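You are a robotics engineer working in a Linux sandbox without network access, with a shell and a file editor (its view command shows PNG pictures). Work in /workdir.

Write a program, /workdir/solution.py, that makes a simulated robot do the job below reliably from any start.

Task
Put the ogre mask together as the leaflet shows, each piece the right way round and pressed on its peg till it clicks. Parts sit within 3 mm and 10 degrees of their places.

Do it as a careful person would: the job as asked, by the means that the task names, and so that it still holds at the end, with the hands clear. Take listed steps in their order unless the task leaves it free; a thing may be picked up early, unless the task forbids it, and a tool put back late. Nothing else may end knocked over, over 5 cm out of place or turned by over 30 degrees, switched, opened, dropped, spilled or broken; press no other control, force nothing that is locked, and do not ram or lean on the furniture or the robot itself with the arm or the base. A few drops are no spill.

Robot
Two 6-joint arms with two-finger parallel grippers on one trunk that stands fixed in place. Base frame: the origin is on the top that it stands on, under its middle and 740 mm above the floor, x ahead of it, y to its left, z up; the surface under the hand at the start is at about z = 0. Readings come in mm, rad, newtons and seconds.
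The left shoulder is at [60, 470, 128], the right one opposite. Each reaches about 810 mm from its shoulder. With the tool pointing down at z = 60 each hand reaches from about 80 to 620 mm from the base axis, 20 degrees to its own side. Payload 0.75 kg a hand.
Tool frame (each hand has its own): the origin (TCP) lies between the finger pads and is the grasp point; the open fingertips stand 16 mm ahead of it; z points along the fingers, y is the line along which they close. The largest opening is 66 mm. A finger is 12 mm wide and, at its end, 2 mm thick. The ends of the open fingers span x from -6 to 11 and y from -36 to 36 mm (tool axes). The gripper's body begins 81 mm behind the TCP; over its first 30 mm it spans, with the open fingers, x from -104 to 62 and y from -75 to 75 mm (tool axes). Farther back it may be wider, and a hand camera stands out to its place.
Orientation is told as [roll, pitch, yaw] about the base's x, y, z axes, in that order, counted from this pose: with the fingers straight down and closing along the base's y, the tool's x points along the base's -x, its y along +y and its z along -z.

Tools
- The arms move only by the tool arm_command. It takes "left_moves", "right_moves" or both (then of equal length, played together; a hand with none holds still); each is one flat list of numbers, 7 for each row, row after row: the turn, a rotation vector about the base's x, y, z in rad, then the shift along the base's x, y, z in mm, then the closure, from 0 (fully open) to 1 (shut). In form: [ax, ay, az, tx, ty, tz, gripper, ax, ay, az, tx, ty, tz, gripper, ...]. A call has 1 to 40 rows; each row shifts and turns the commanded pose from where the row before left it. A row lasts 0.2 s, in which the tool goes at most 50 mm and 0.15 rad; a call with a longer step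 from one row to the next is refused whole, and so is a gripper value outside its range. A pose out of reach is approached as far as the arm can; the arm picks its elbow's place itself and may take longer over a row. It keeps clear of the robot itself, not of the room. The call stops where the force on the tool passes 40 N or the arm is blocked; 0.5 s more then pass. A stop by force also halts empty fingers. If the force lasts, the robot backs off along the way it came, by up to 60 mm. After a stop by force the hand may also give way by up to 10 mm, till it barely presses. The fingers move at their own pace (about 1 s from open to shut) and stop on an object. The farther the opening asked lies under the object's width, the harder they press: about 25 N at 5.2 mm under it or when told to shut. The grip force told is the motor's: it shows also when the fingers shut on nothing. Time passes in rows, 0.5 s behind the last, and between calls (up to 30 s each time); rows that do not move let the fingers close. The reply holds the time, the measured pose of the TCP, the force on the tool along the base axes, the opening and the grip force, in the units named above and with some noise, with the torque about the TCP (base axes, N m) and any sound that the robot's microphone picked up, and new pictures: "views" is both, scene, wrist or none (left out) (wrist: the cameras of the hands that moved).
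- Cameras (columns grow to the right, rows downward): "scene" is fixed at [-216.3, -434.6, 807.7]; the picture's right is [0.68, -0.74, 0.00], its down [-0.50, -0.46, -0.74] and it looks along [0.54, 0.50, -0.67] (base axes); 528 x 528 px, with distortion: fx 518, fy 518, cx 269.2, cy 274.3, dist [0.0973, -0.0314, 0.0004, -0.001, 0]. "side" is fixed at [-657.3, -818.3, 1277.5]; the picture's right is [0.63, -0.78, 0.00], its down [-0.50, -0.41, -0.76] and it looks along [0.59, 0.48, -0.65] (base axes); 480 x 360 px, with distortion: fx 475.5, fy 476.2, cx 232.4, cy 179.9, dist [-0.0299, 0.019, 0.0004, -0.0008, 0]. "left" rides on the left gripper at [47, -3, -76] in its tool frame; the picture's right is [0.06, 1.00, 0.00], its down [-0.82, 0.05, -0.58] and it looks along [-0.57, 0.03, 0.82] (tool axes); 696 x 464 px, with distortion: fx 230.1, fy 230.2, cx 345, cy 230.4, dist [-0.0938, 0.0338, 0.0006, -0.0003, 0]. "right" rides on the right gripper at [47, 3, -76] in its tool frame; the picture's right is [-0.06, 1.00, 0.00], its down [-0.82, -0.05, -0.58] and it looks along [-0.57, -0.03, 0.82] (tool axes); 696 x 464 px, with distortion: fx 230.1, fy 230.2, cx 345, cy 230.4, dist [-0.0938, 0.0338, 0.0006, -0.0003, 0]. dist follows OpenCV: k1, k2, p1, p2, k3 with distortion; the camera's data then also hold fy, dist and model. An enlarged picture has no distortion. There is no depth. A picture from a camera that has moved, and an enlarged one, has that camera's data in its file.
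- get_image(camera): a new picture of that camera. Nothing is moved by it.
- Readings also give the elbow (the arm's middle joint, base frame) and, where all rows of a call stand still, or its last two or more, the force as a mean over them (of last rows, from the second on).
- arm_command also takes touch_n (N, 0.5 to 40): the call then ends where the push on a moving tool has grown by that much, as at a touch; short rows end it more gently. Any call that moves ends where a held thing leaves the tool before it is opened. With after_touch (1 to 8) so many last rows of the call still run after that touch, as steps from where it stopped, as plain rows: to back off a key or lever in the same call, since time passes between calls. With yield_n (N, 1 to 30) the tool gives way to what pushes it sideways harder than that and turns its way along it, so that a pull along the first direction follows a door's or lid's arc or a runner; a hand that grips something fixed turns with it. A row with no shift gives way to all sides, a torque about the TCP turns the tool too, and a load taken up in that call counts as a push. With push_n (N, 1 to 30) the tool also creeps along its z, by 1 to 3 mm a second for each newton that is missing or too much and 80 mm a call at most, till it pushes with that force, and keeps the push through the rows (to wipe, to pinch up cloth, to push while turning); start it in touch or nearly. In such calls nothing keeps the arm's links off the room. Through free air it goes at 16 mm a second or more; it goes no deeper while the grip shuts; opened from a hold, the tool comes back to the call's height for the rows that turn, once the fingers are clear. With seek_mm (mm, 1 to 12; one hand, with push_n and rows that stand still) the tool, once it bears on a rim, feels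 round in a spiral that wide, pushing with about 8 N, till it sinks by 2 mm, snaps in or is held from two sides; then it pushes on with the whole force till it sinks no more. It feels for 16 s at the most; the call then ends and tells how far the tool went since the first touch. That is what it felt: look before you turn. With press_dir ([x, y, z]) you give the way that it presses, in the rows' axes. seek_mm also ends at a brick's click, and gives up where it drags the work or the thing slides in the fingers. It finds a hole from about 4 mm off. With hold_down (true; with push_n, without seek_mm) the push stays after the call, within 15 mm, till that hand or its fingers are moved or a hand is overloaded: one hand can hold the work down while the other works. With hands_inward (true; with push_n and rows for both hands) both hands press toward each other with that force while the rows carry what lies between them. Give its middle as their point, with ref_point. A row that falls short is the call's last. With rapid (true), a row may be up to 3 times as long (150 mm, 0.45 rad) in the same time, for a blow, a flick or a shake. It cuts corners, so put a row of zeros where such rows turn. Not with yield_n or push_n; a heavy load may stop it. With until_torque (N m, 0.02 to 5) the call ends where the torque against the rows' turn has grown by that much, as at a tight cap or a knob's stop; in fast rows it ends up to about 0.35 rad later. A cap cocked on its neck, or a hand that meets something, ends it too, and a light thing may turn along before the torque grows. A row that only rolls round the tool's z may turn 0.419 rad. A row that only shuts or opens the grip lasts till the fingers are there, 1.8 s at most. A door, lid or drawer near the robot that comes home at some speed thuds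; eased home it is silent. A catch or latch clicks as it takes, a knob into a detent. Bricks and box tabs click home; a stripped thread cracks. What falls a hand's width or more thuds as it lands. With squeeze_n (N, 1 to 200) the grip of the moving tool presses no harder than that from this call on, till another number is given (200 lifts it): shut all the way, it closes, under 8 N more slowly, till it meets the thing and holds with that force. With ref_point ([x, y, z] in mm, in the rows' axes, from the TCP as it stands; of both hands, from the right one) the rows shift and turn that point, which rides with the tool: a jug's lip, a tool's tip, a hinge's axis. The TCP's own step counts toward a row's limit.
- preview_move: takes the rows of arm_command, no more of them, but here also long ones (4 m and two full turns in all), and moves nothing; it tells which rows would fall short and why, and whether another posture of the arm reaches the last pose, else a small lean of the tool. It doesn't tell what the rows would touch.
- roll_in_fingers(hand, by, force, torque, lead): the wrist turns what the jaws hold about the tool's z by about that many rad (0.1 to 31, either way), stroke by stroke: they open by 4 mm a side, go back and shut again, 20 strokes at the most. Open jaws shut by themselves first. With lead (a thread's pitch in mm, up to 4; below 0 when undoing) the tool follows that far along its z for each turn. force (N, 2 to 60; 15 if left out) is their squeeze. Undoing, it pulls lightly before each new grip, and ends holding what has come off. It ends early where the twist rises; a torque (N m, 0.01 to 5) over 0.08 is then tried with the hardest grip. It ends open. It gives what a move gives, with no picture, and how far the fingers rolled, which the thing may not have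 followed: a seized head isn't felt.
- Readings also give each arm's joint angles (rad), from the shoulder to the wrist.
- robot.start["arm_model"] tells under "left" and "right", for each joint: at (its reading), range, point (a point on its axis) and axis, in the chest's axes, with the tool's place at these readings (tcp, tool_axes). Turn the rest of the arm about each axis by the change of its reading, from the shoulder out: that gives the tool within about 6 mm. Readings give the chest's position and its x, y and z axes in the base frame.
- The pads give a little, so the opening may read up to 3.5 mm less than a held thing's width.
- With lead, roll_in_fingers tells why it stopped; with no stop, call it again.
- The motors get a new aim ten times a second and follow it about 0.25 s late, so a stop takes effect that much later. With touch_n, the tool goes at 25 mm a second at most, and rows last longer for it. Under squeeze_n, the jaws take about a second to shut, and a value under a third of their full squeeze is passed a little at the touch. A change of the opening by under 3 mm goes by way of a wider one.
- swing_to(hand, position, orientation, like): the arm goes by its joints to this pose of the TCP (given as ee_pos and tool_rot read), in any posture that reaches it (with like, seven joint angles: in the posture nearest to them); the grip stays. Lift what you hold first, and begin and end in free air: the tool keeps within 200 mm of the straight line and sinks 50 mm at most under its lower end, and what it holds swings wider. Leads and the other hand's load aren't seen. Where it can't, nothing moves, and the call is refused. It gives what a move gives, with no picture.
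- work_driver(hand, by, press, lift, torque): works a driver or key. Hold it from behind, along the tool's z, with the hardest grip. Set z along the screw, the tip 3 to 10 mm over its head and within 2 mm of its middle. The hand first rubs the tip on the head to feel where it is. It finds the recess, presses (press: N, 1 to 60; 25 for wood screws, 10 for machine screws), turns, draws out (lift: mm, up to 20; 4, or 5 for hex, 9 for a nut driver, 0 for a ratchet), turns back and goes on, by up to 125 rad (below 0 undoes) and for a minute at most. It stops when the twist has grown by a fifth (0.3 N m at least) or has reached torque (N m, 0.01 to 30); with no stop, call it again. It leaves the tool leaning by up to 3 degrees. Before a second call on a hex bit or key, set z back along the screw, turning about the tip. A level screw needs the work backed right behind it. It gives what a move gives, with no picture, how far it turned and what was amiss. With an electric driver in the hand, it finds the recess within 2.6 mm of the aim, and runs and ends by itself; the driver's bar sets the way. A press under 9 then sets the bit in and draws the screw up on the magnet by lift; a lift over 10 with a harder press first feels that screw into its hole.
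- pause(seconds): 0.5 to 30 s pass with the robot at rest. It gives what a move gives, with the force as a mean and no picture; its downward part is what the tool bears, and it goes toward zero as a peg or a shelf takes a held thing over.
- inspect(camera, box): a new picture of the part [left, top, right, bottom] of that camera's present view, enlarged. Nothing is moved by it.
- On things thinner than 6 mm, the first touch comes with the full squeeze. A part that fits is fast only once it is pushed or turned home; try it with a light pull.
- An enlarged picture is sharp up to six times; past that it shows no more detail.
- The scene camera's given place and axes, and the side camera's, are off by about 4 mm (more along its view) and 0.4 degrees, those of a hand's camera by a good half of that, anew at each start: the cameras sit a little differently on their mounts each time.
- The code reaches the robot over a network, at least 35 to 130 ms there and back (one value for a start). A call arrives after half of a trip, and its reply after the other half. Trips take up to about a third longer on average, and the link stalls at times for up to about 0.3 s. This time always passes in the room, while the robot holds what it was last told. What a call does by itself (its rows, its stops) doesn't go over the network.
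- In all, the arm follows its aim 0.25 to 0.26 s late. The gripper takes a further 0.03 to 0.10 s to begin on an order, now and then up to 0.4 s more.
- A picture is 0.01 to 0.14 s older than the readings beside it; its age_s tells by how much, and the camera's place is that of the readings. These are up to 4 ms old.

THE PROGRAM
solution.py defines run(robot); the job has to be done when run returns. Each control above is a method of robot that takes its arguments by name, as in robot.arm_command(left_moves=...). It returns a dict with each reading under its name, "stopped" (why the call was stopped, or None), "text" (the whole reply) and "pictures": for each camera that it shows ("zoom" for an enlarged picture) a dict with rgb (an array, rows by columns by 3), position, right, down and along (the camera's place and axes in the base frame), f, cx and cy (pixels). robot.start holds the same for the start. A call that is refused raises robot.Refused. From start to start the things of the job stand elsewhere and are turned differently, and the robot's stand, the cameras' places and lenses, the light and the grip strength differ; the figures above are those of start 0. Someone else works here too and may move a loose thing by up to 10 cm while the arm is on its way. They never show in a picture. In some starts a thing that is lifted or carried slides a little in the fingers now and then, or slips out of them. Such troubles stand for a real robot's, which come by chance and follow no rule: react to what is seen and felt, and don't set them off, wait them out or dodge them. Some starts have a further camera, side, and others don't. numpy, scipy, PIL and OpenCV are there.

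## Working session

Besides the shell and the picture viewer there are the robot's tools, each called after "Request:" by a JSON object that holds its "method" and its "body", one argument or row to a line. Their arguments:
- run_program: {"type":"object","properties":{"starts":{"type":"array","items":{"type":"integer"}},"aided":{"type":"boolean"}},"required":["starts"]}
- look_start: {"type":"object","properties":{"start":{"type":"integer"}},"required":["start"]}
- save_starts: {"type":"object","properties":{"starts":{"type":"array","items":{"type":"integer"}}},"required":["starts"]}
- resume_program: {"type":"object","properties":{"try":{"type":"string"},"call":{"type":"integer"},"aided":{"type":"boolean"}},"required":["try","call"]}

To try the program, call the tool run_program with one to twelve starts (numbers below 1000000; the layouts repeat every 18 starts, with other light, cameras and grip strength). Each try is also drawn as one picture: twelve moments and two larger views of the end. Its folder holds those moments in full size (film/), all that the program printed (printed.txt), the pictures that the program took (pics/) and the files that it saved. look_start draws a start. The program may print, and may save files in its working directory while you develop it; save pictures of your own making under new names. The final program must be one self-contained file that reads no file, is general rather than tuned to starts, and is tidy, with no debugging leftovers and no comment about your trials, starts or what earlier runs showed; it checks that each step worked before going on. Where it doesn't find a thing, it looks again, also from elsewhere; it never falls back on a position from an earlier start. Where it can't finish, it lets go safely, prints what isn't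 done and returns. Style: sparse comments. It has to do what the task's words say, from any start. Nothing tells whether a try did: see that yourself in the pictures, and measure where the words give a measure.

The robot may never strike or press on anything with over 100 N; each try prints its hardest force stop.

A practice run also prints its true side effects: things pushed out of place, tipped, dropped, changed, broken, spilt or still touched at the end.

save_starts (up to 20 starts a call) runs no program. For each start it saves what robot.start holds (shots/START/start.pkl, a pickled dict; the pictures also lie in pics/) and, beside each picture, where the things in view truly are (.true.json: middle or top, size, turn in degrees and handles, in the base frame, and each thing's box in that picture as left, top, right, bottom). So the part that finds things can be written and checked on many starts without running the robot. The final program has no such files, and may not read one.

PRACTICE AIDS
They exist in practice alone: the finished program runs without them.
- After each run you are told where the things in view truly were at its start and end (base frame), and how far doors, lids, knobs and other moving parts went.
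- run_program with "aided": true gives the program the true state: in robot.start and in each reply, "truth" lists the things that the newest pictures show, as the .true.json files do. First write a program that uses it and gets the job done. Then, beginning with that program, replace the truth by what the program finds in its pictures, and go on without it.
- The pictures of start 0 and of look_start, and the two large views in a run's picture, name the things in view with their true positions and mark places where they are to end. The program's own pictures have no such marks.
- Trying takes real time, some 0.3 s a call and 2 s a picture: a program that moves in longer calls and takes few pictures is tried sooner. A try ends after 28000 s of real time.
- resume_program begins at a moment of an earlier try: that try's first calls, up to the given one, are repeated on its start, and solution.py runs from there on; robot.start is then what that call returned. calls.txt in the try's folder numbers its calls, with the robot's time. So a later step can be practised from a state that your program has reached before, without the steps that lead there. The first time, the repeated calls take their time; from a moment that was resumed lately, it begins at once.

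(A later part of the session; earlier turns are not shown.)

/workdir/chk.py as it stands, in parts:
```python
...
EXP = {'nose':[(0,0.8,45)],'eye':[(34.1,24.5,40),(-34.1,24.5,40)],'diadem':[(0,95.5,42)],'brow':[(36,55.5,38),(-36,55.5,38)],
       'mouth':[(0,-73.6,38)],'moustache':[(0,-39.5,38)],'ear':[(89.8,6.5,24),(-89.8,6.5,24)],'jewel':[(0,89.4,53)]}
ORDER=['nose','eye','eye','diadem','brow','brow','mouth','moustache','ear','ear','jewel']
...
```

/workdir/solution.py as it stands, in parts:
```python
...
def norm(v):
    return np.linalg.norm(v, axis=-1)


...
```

View /workdir/v/end_a.png

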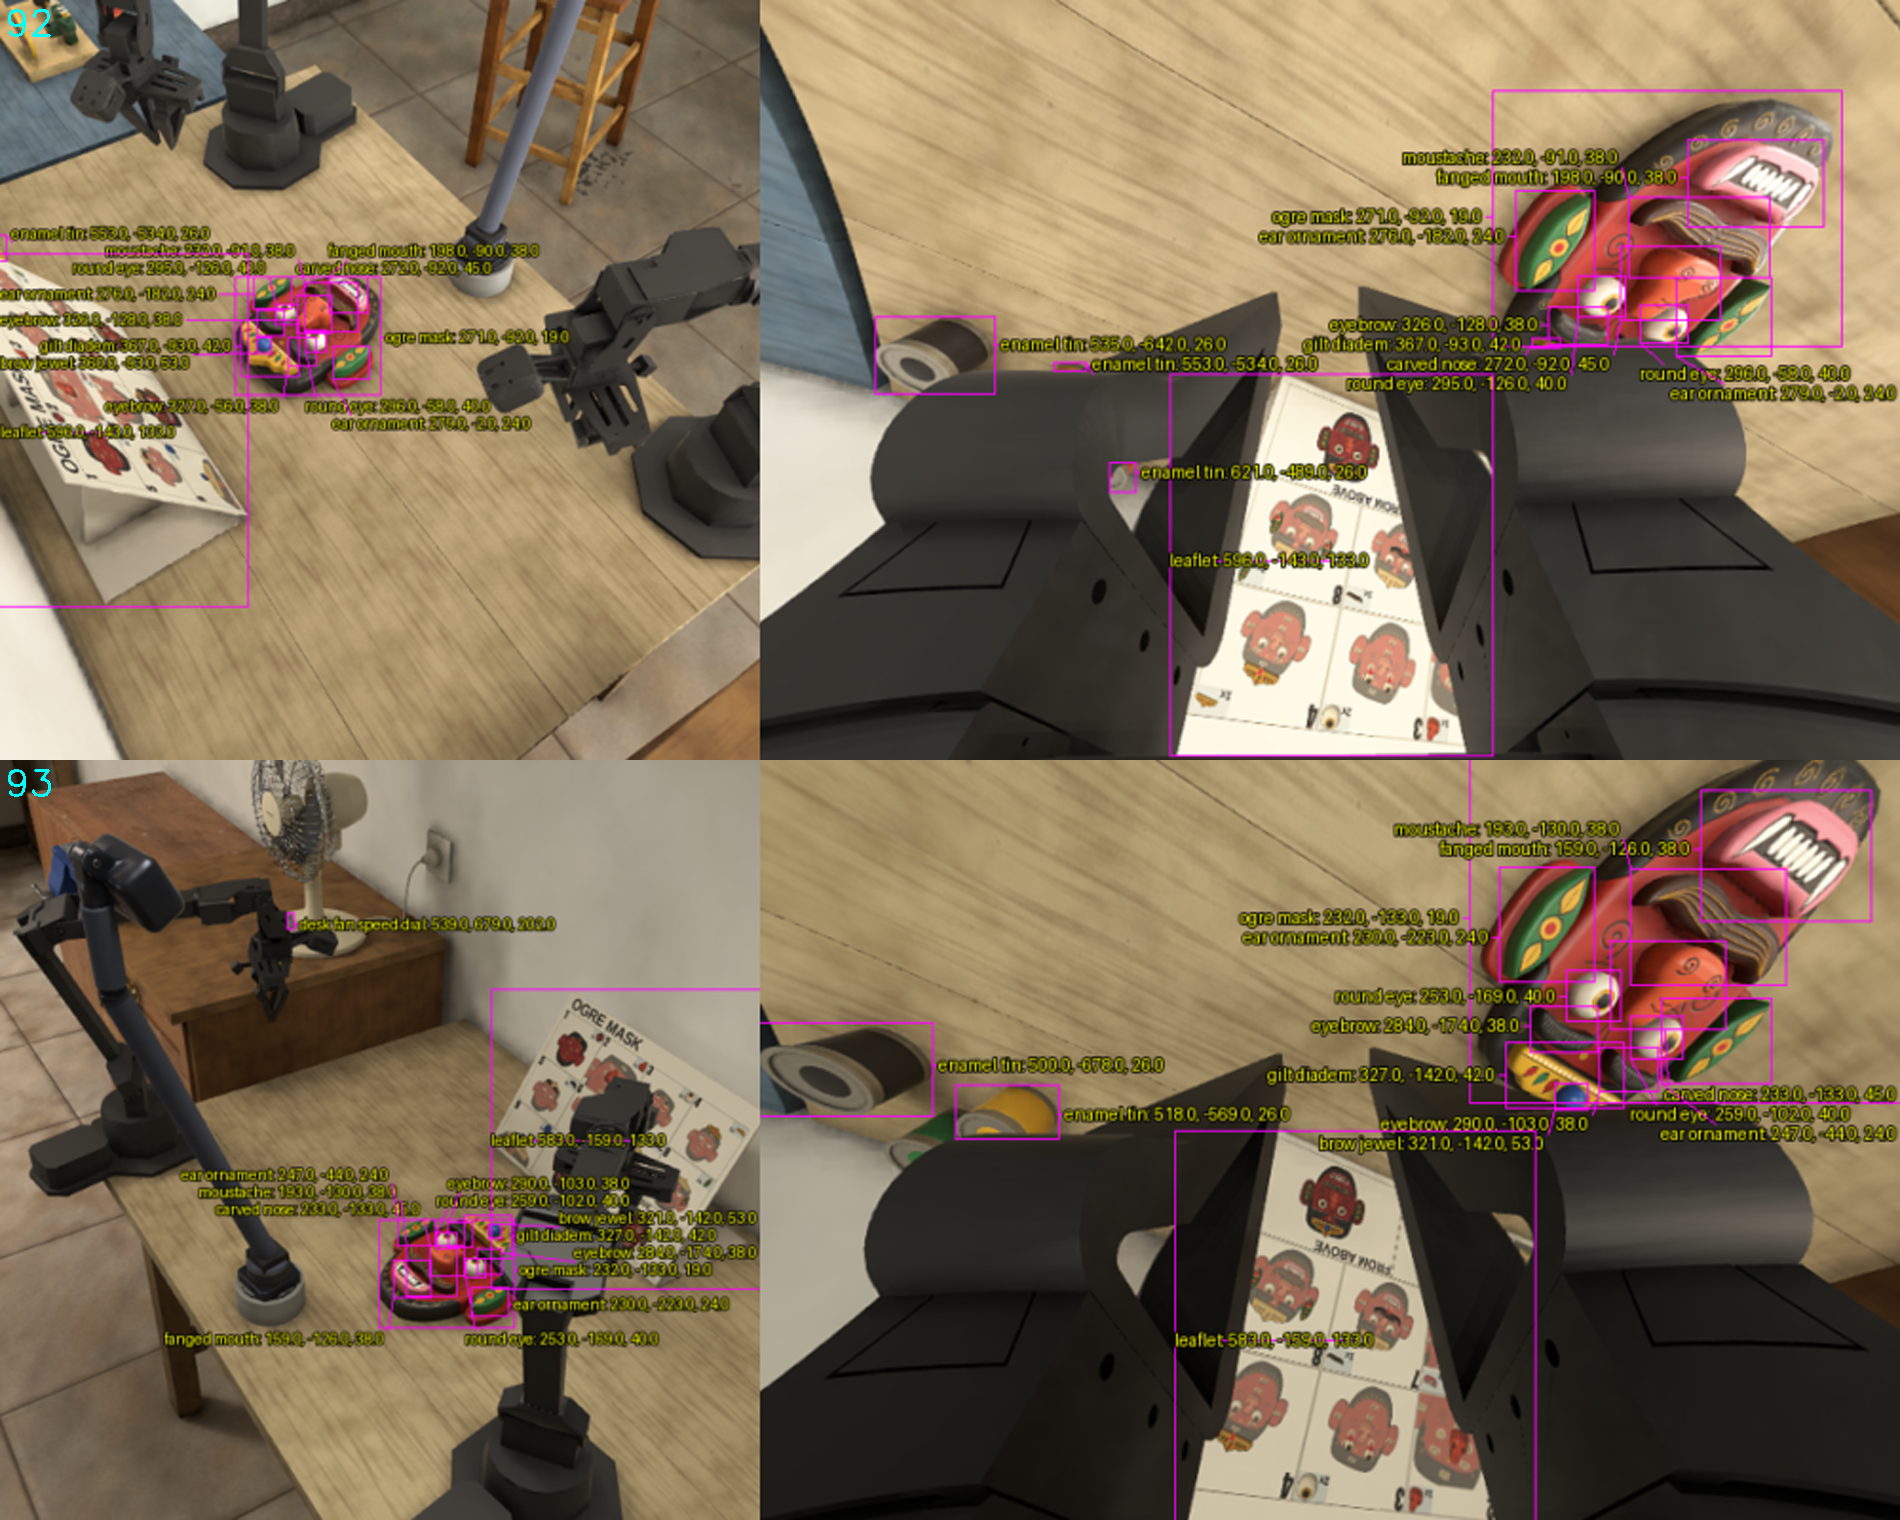

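View /workdir/v/end_b.png

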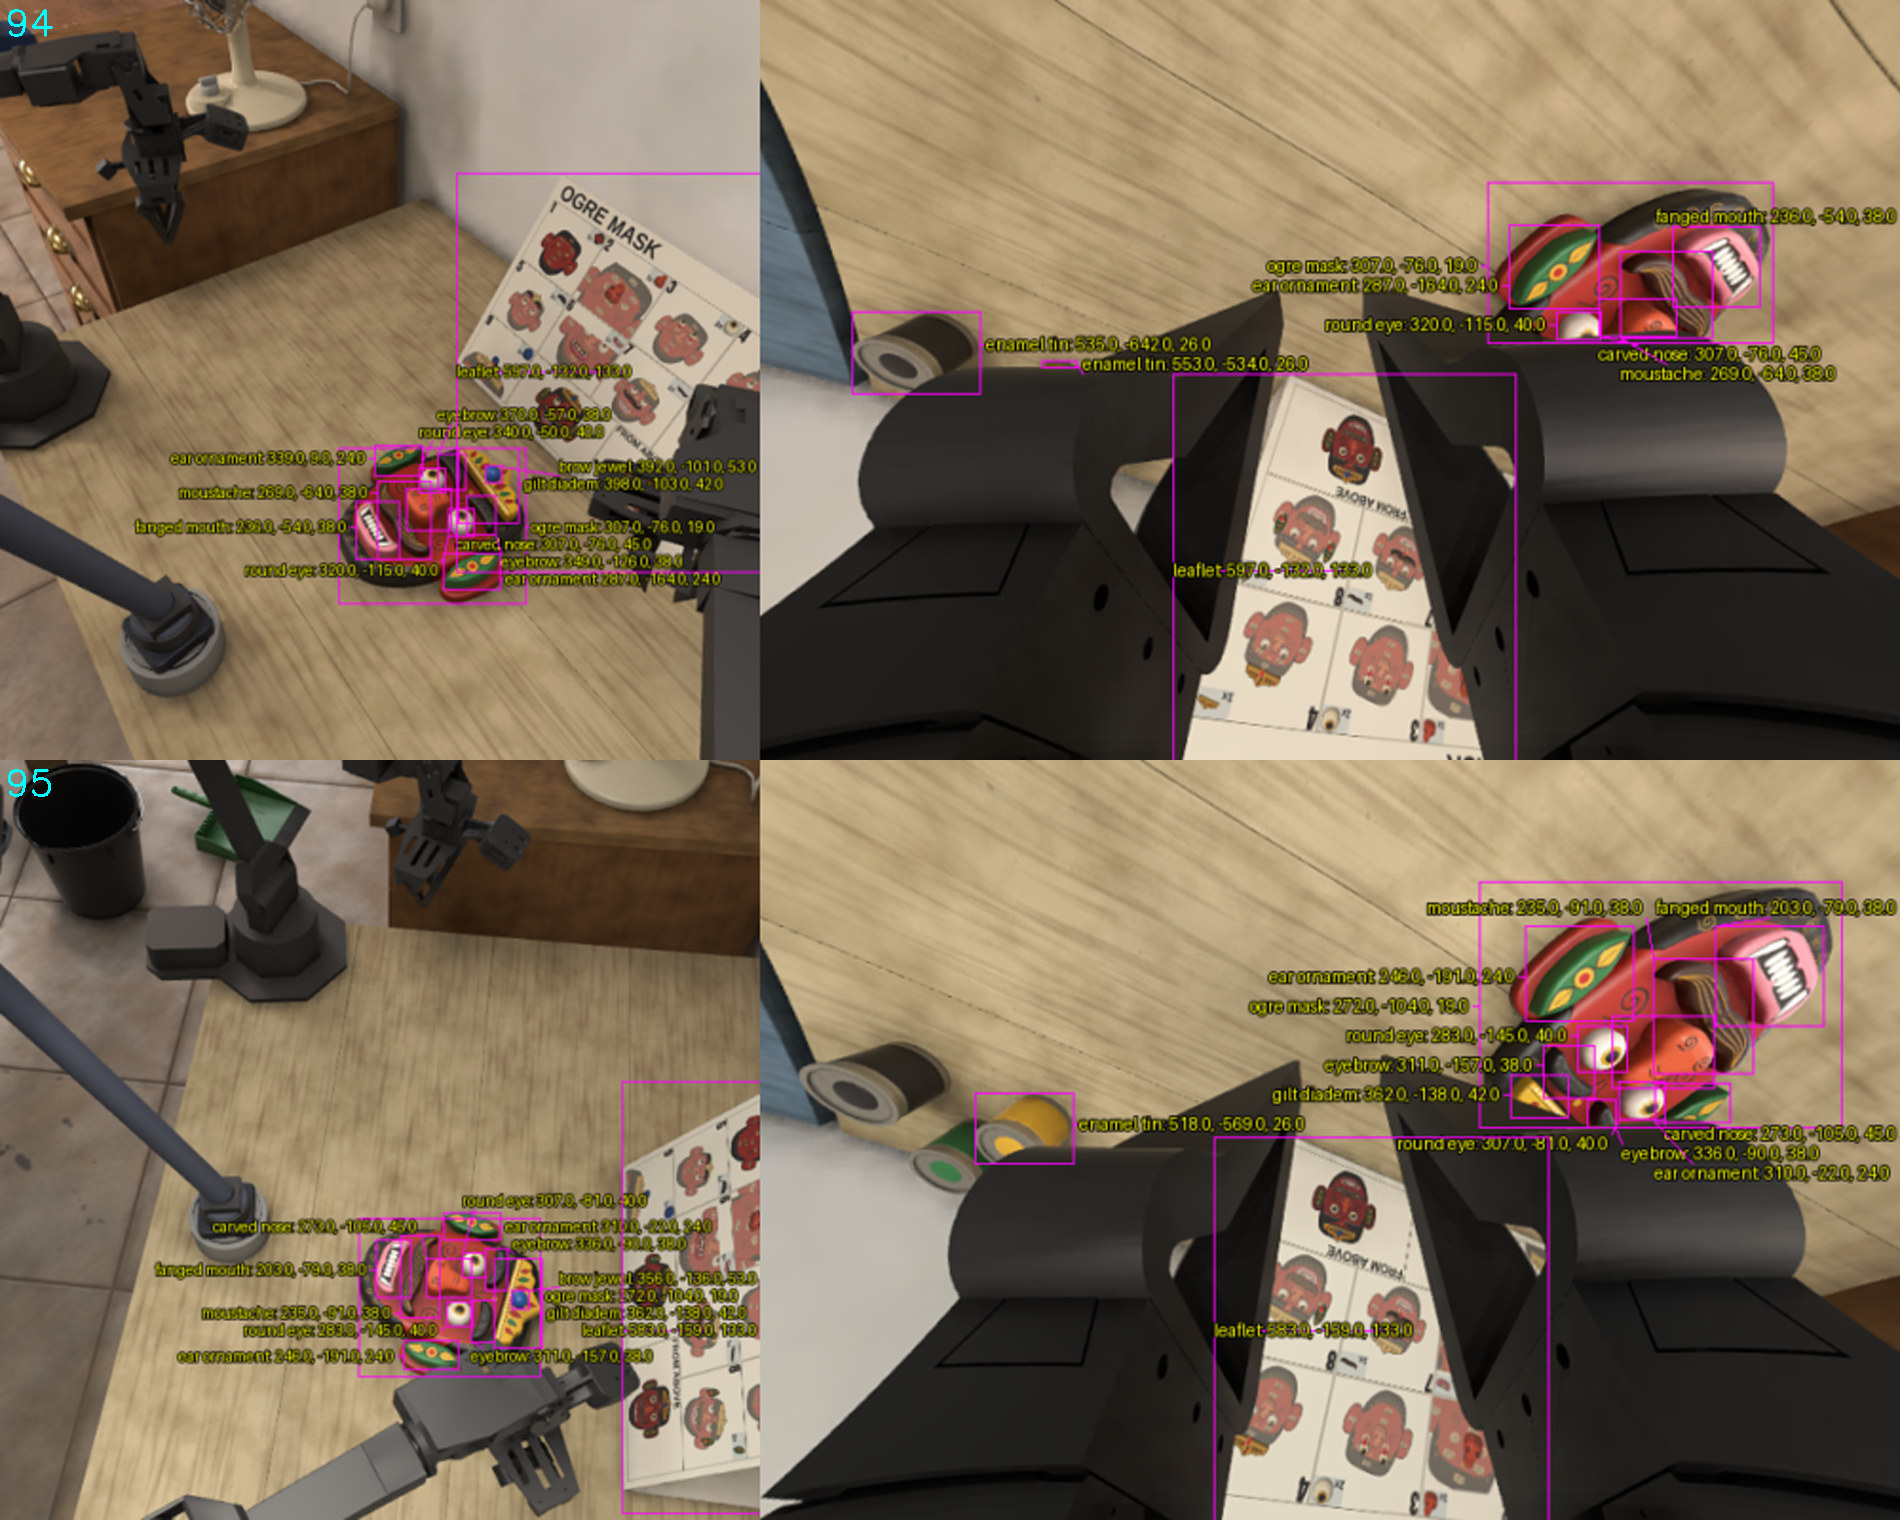

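View /workdir/v/end_c.png

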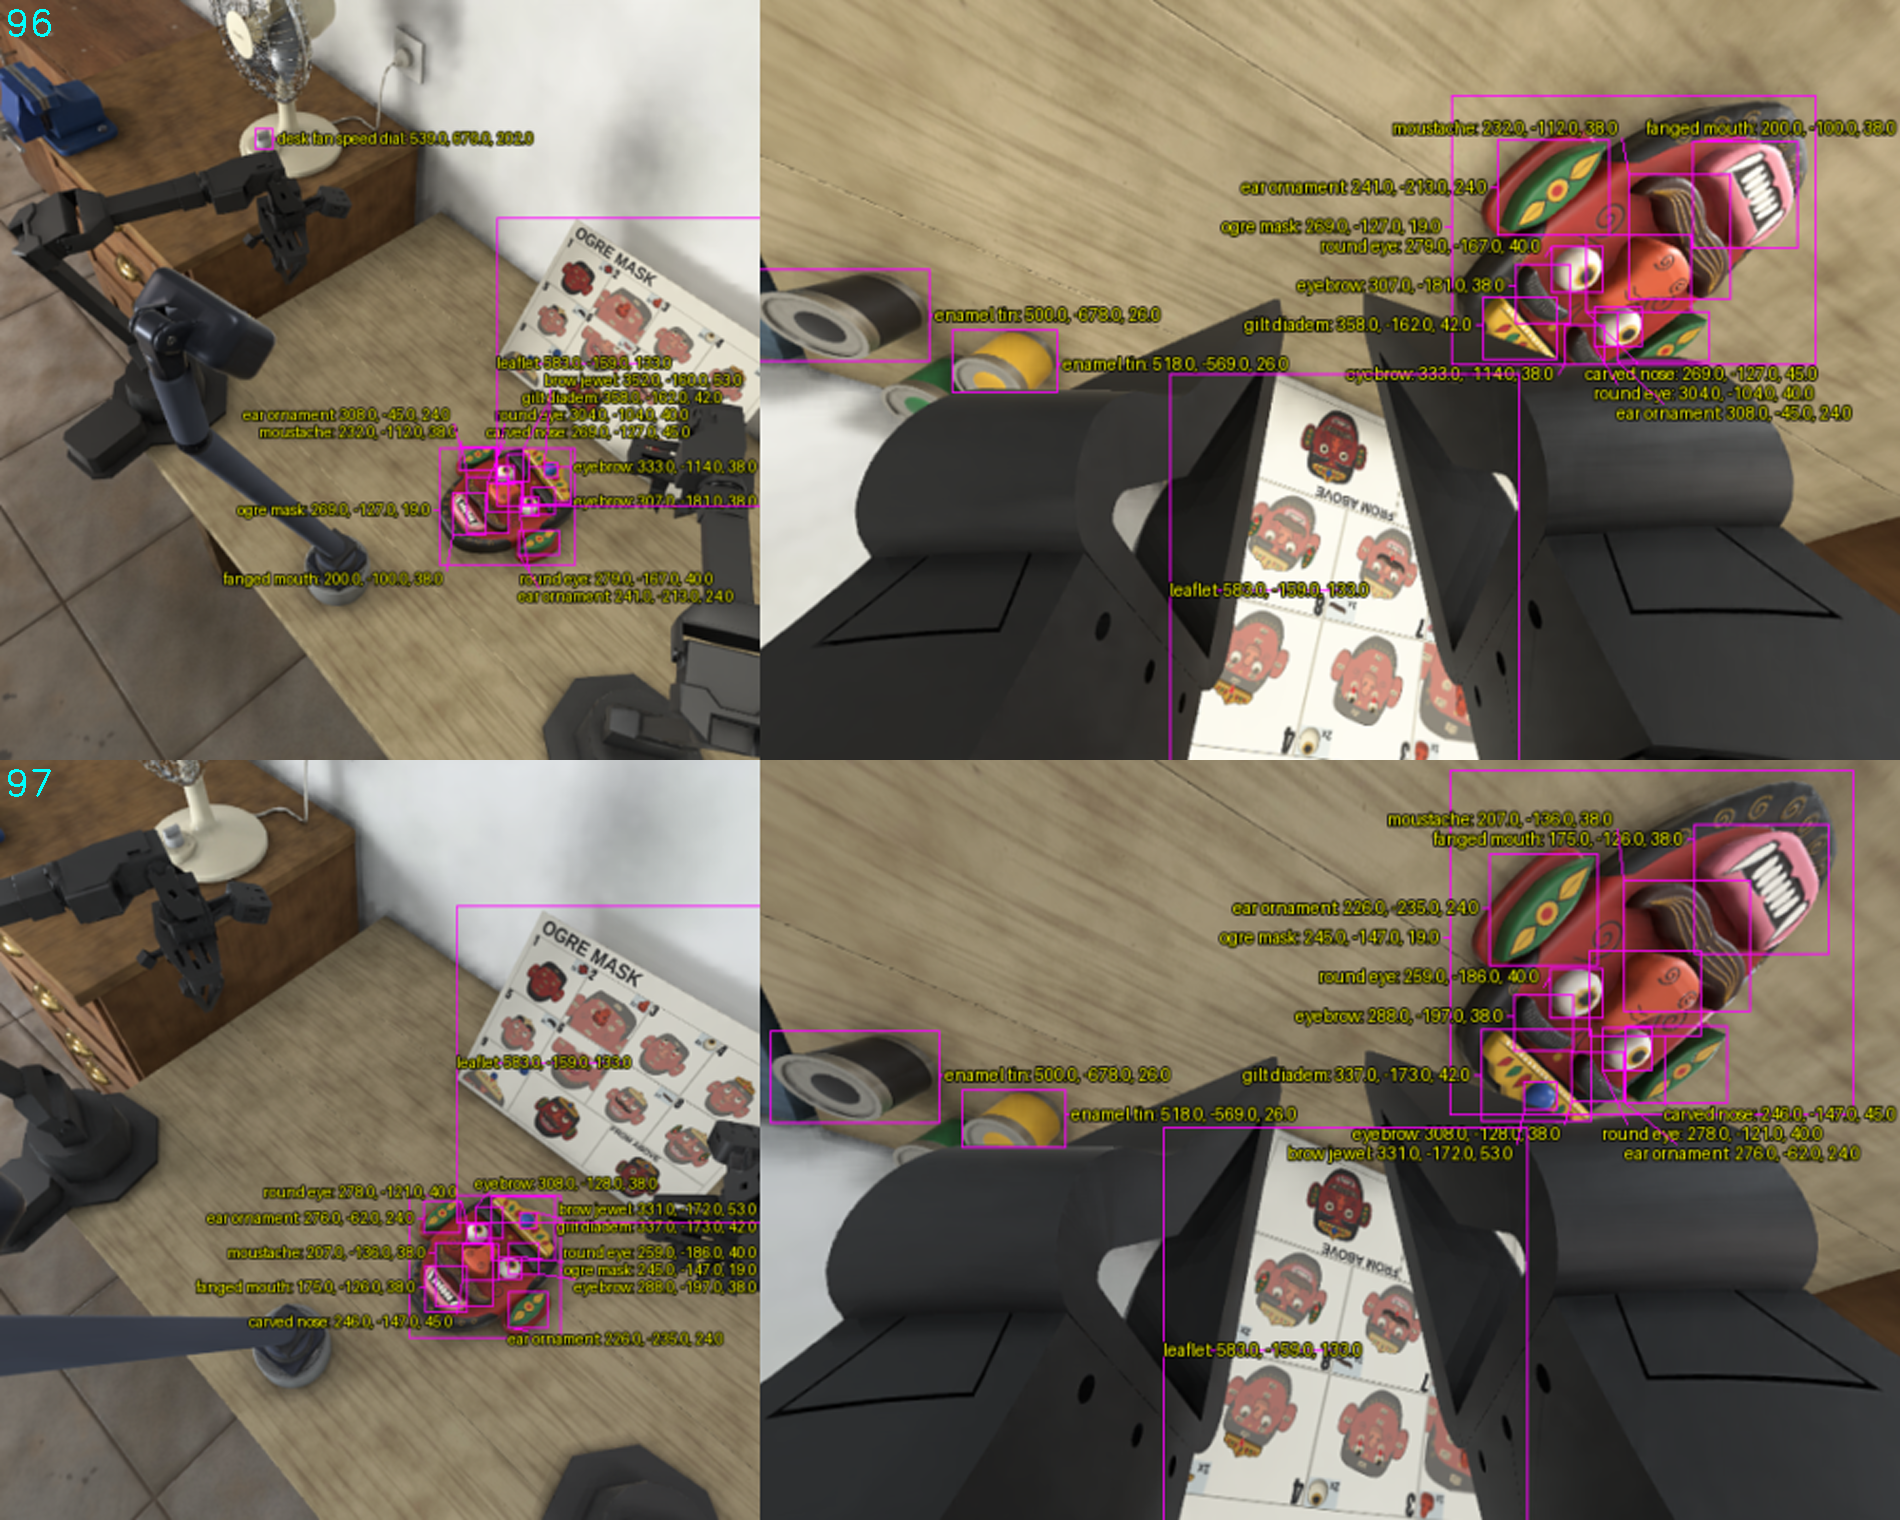

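```bash
cd /workdir && cat > chk5.py <<'E'
import numpy as np
from chk import EXP, ORDER
D={
92:((271,-92),[(272,-92,45),(295,-126,40),(296,-58,40),(367,-93,42),(326,-128,38),(327,-56,38),(198,-90,38),(232,-91,38),(276,-182,24),(279,-2,24),(360,-93,53)]),
93:((232,-133),[(233,-133,45),(253,-169,40),(259,-102,40),(327,-142,42),(284,-174,38),(290,-103,38),(159,-126,38),(193,-130,38),(230,-223,24),(247,-44,24),(321,-142,53)]),
94:((307,-76),[(307,-76,45),(320,-115,40),(340,-50,40),(398,-103,42),(370,-57,38),(349,-126,38),(236,-54,38),(269,-64,38),(287,-164,24),(339,9,24),(392,-101,53)]),
95:((272,-104),[(273,-105,45),(283,-145,40),(307,-81,40),(362,-138,42),(311,-157,38),(336,-90,38),(203,-79,38),(235,-91,38),(246,-191,24),(310,-22,24),(356,-136,53)]),
96:((269,-127),[(269,-127,45),(279,-167,40),(304,-104,40),(358,-162,42),(307,-181,38),(333,-114,38),(200,-100,38),(232,-112,38),(241,-213,24),(308,-45,24),(352,-160,53)]),
97:((245,-147),[(246,-147,45),(259,-186,40),(278,-121,40),(337,-173,42),(288,-197,38),(308,-128,38),(175,-126,38),(207,-136,38),(226,-235,24),(276,-62,24),(331,-172,53)]),
}
for s,(m,P) in D.items():
    best=None
    for deg in np.arange(-130,-70,.1):   # the labels give no turn, so the mask's is fitted
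        a=np.radians(deg); R=np.array([[np.cos(a),np.sin(a)],[-np.sin(a),np.cos(a)]])
        d=np.array([min(np.linalg.norm(np.r_[R@(np.array(p[:2])-m),p[2]]-e) for e in EXP[n]) for n,p in zip(ORDER,P)])
        if best is None or d@d<best[0]: best=(d@d,deg,d)
    print(s,'mask turn %.1f'%best[1],'worst mm %.1f'%best[2].max(),ORDER[best[2].argmax()])
E
python chk5.py; for d in runs/03[345]_*; do cmp -s $d/solution.py solution.py || echo differs $d; done; python -m py_compile solution.py && echo ok
```

```text
92 mask turn -90.8 worst mm 1.1 mouth
93 mask turn -95.5 worst mm 0.9 eye
94 mask turn -106.7 worst mm 1.0 mouth
95 mask turn -110.6 worst mm 0.9 mouth
96 mask turn -111.6 worst mm 1.0 ear
97 mask turn -106.1 worst mm 0.9 mouth
ok
```

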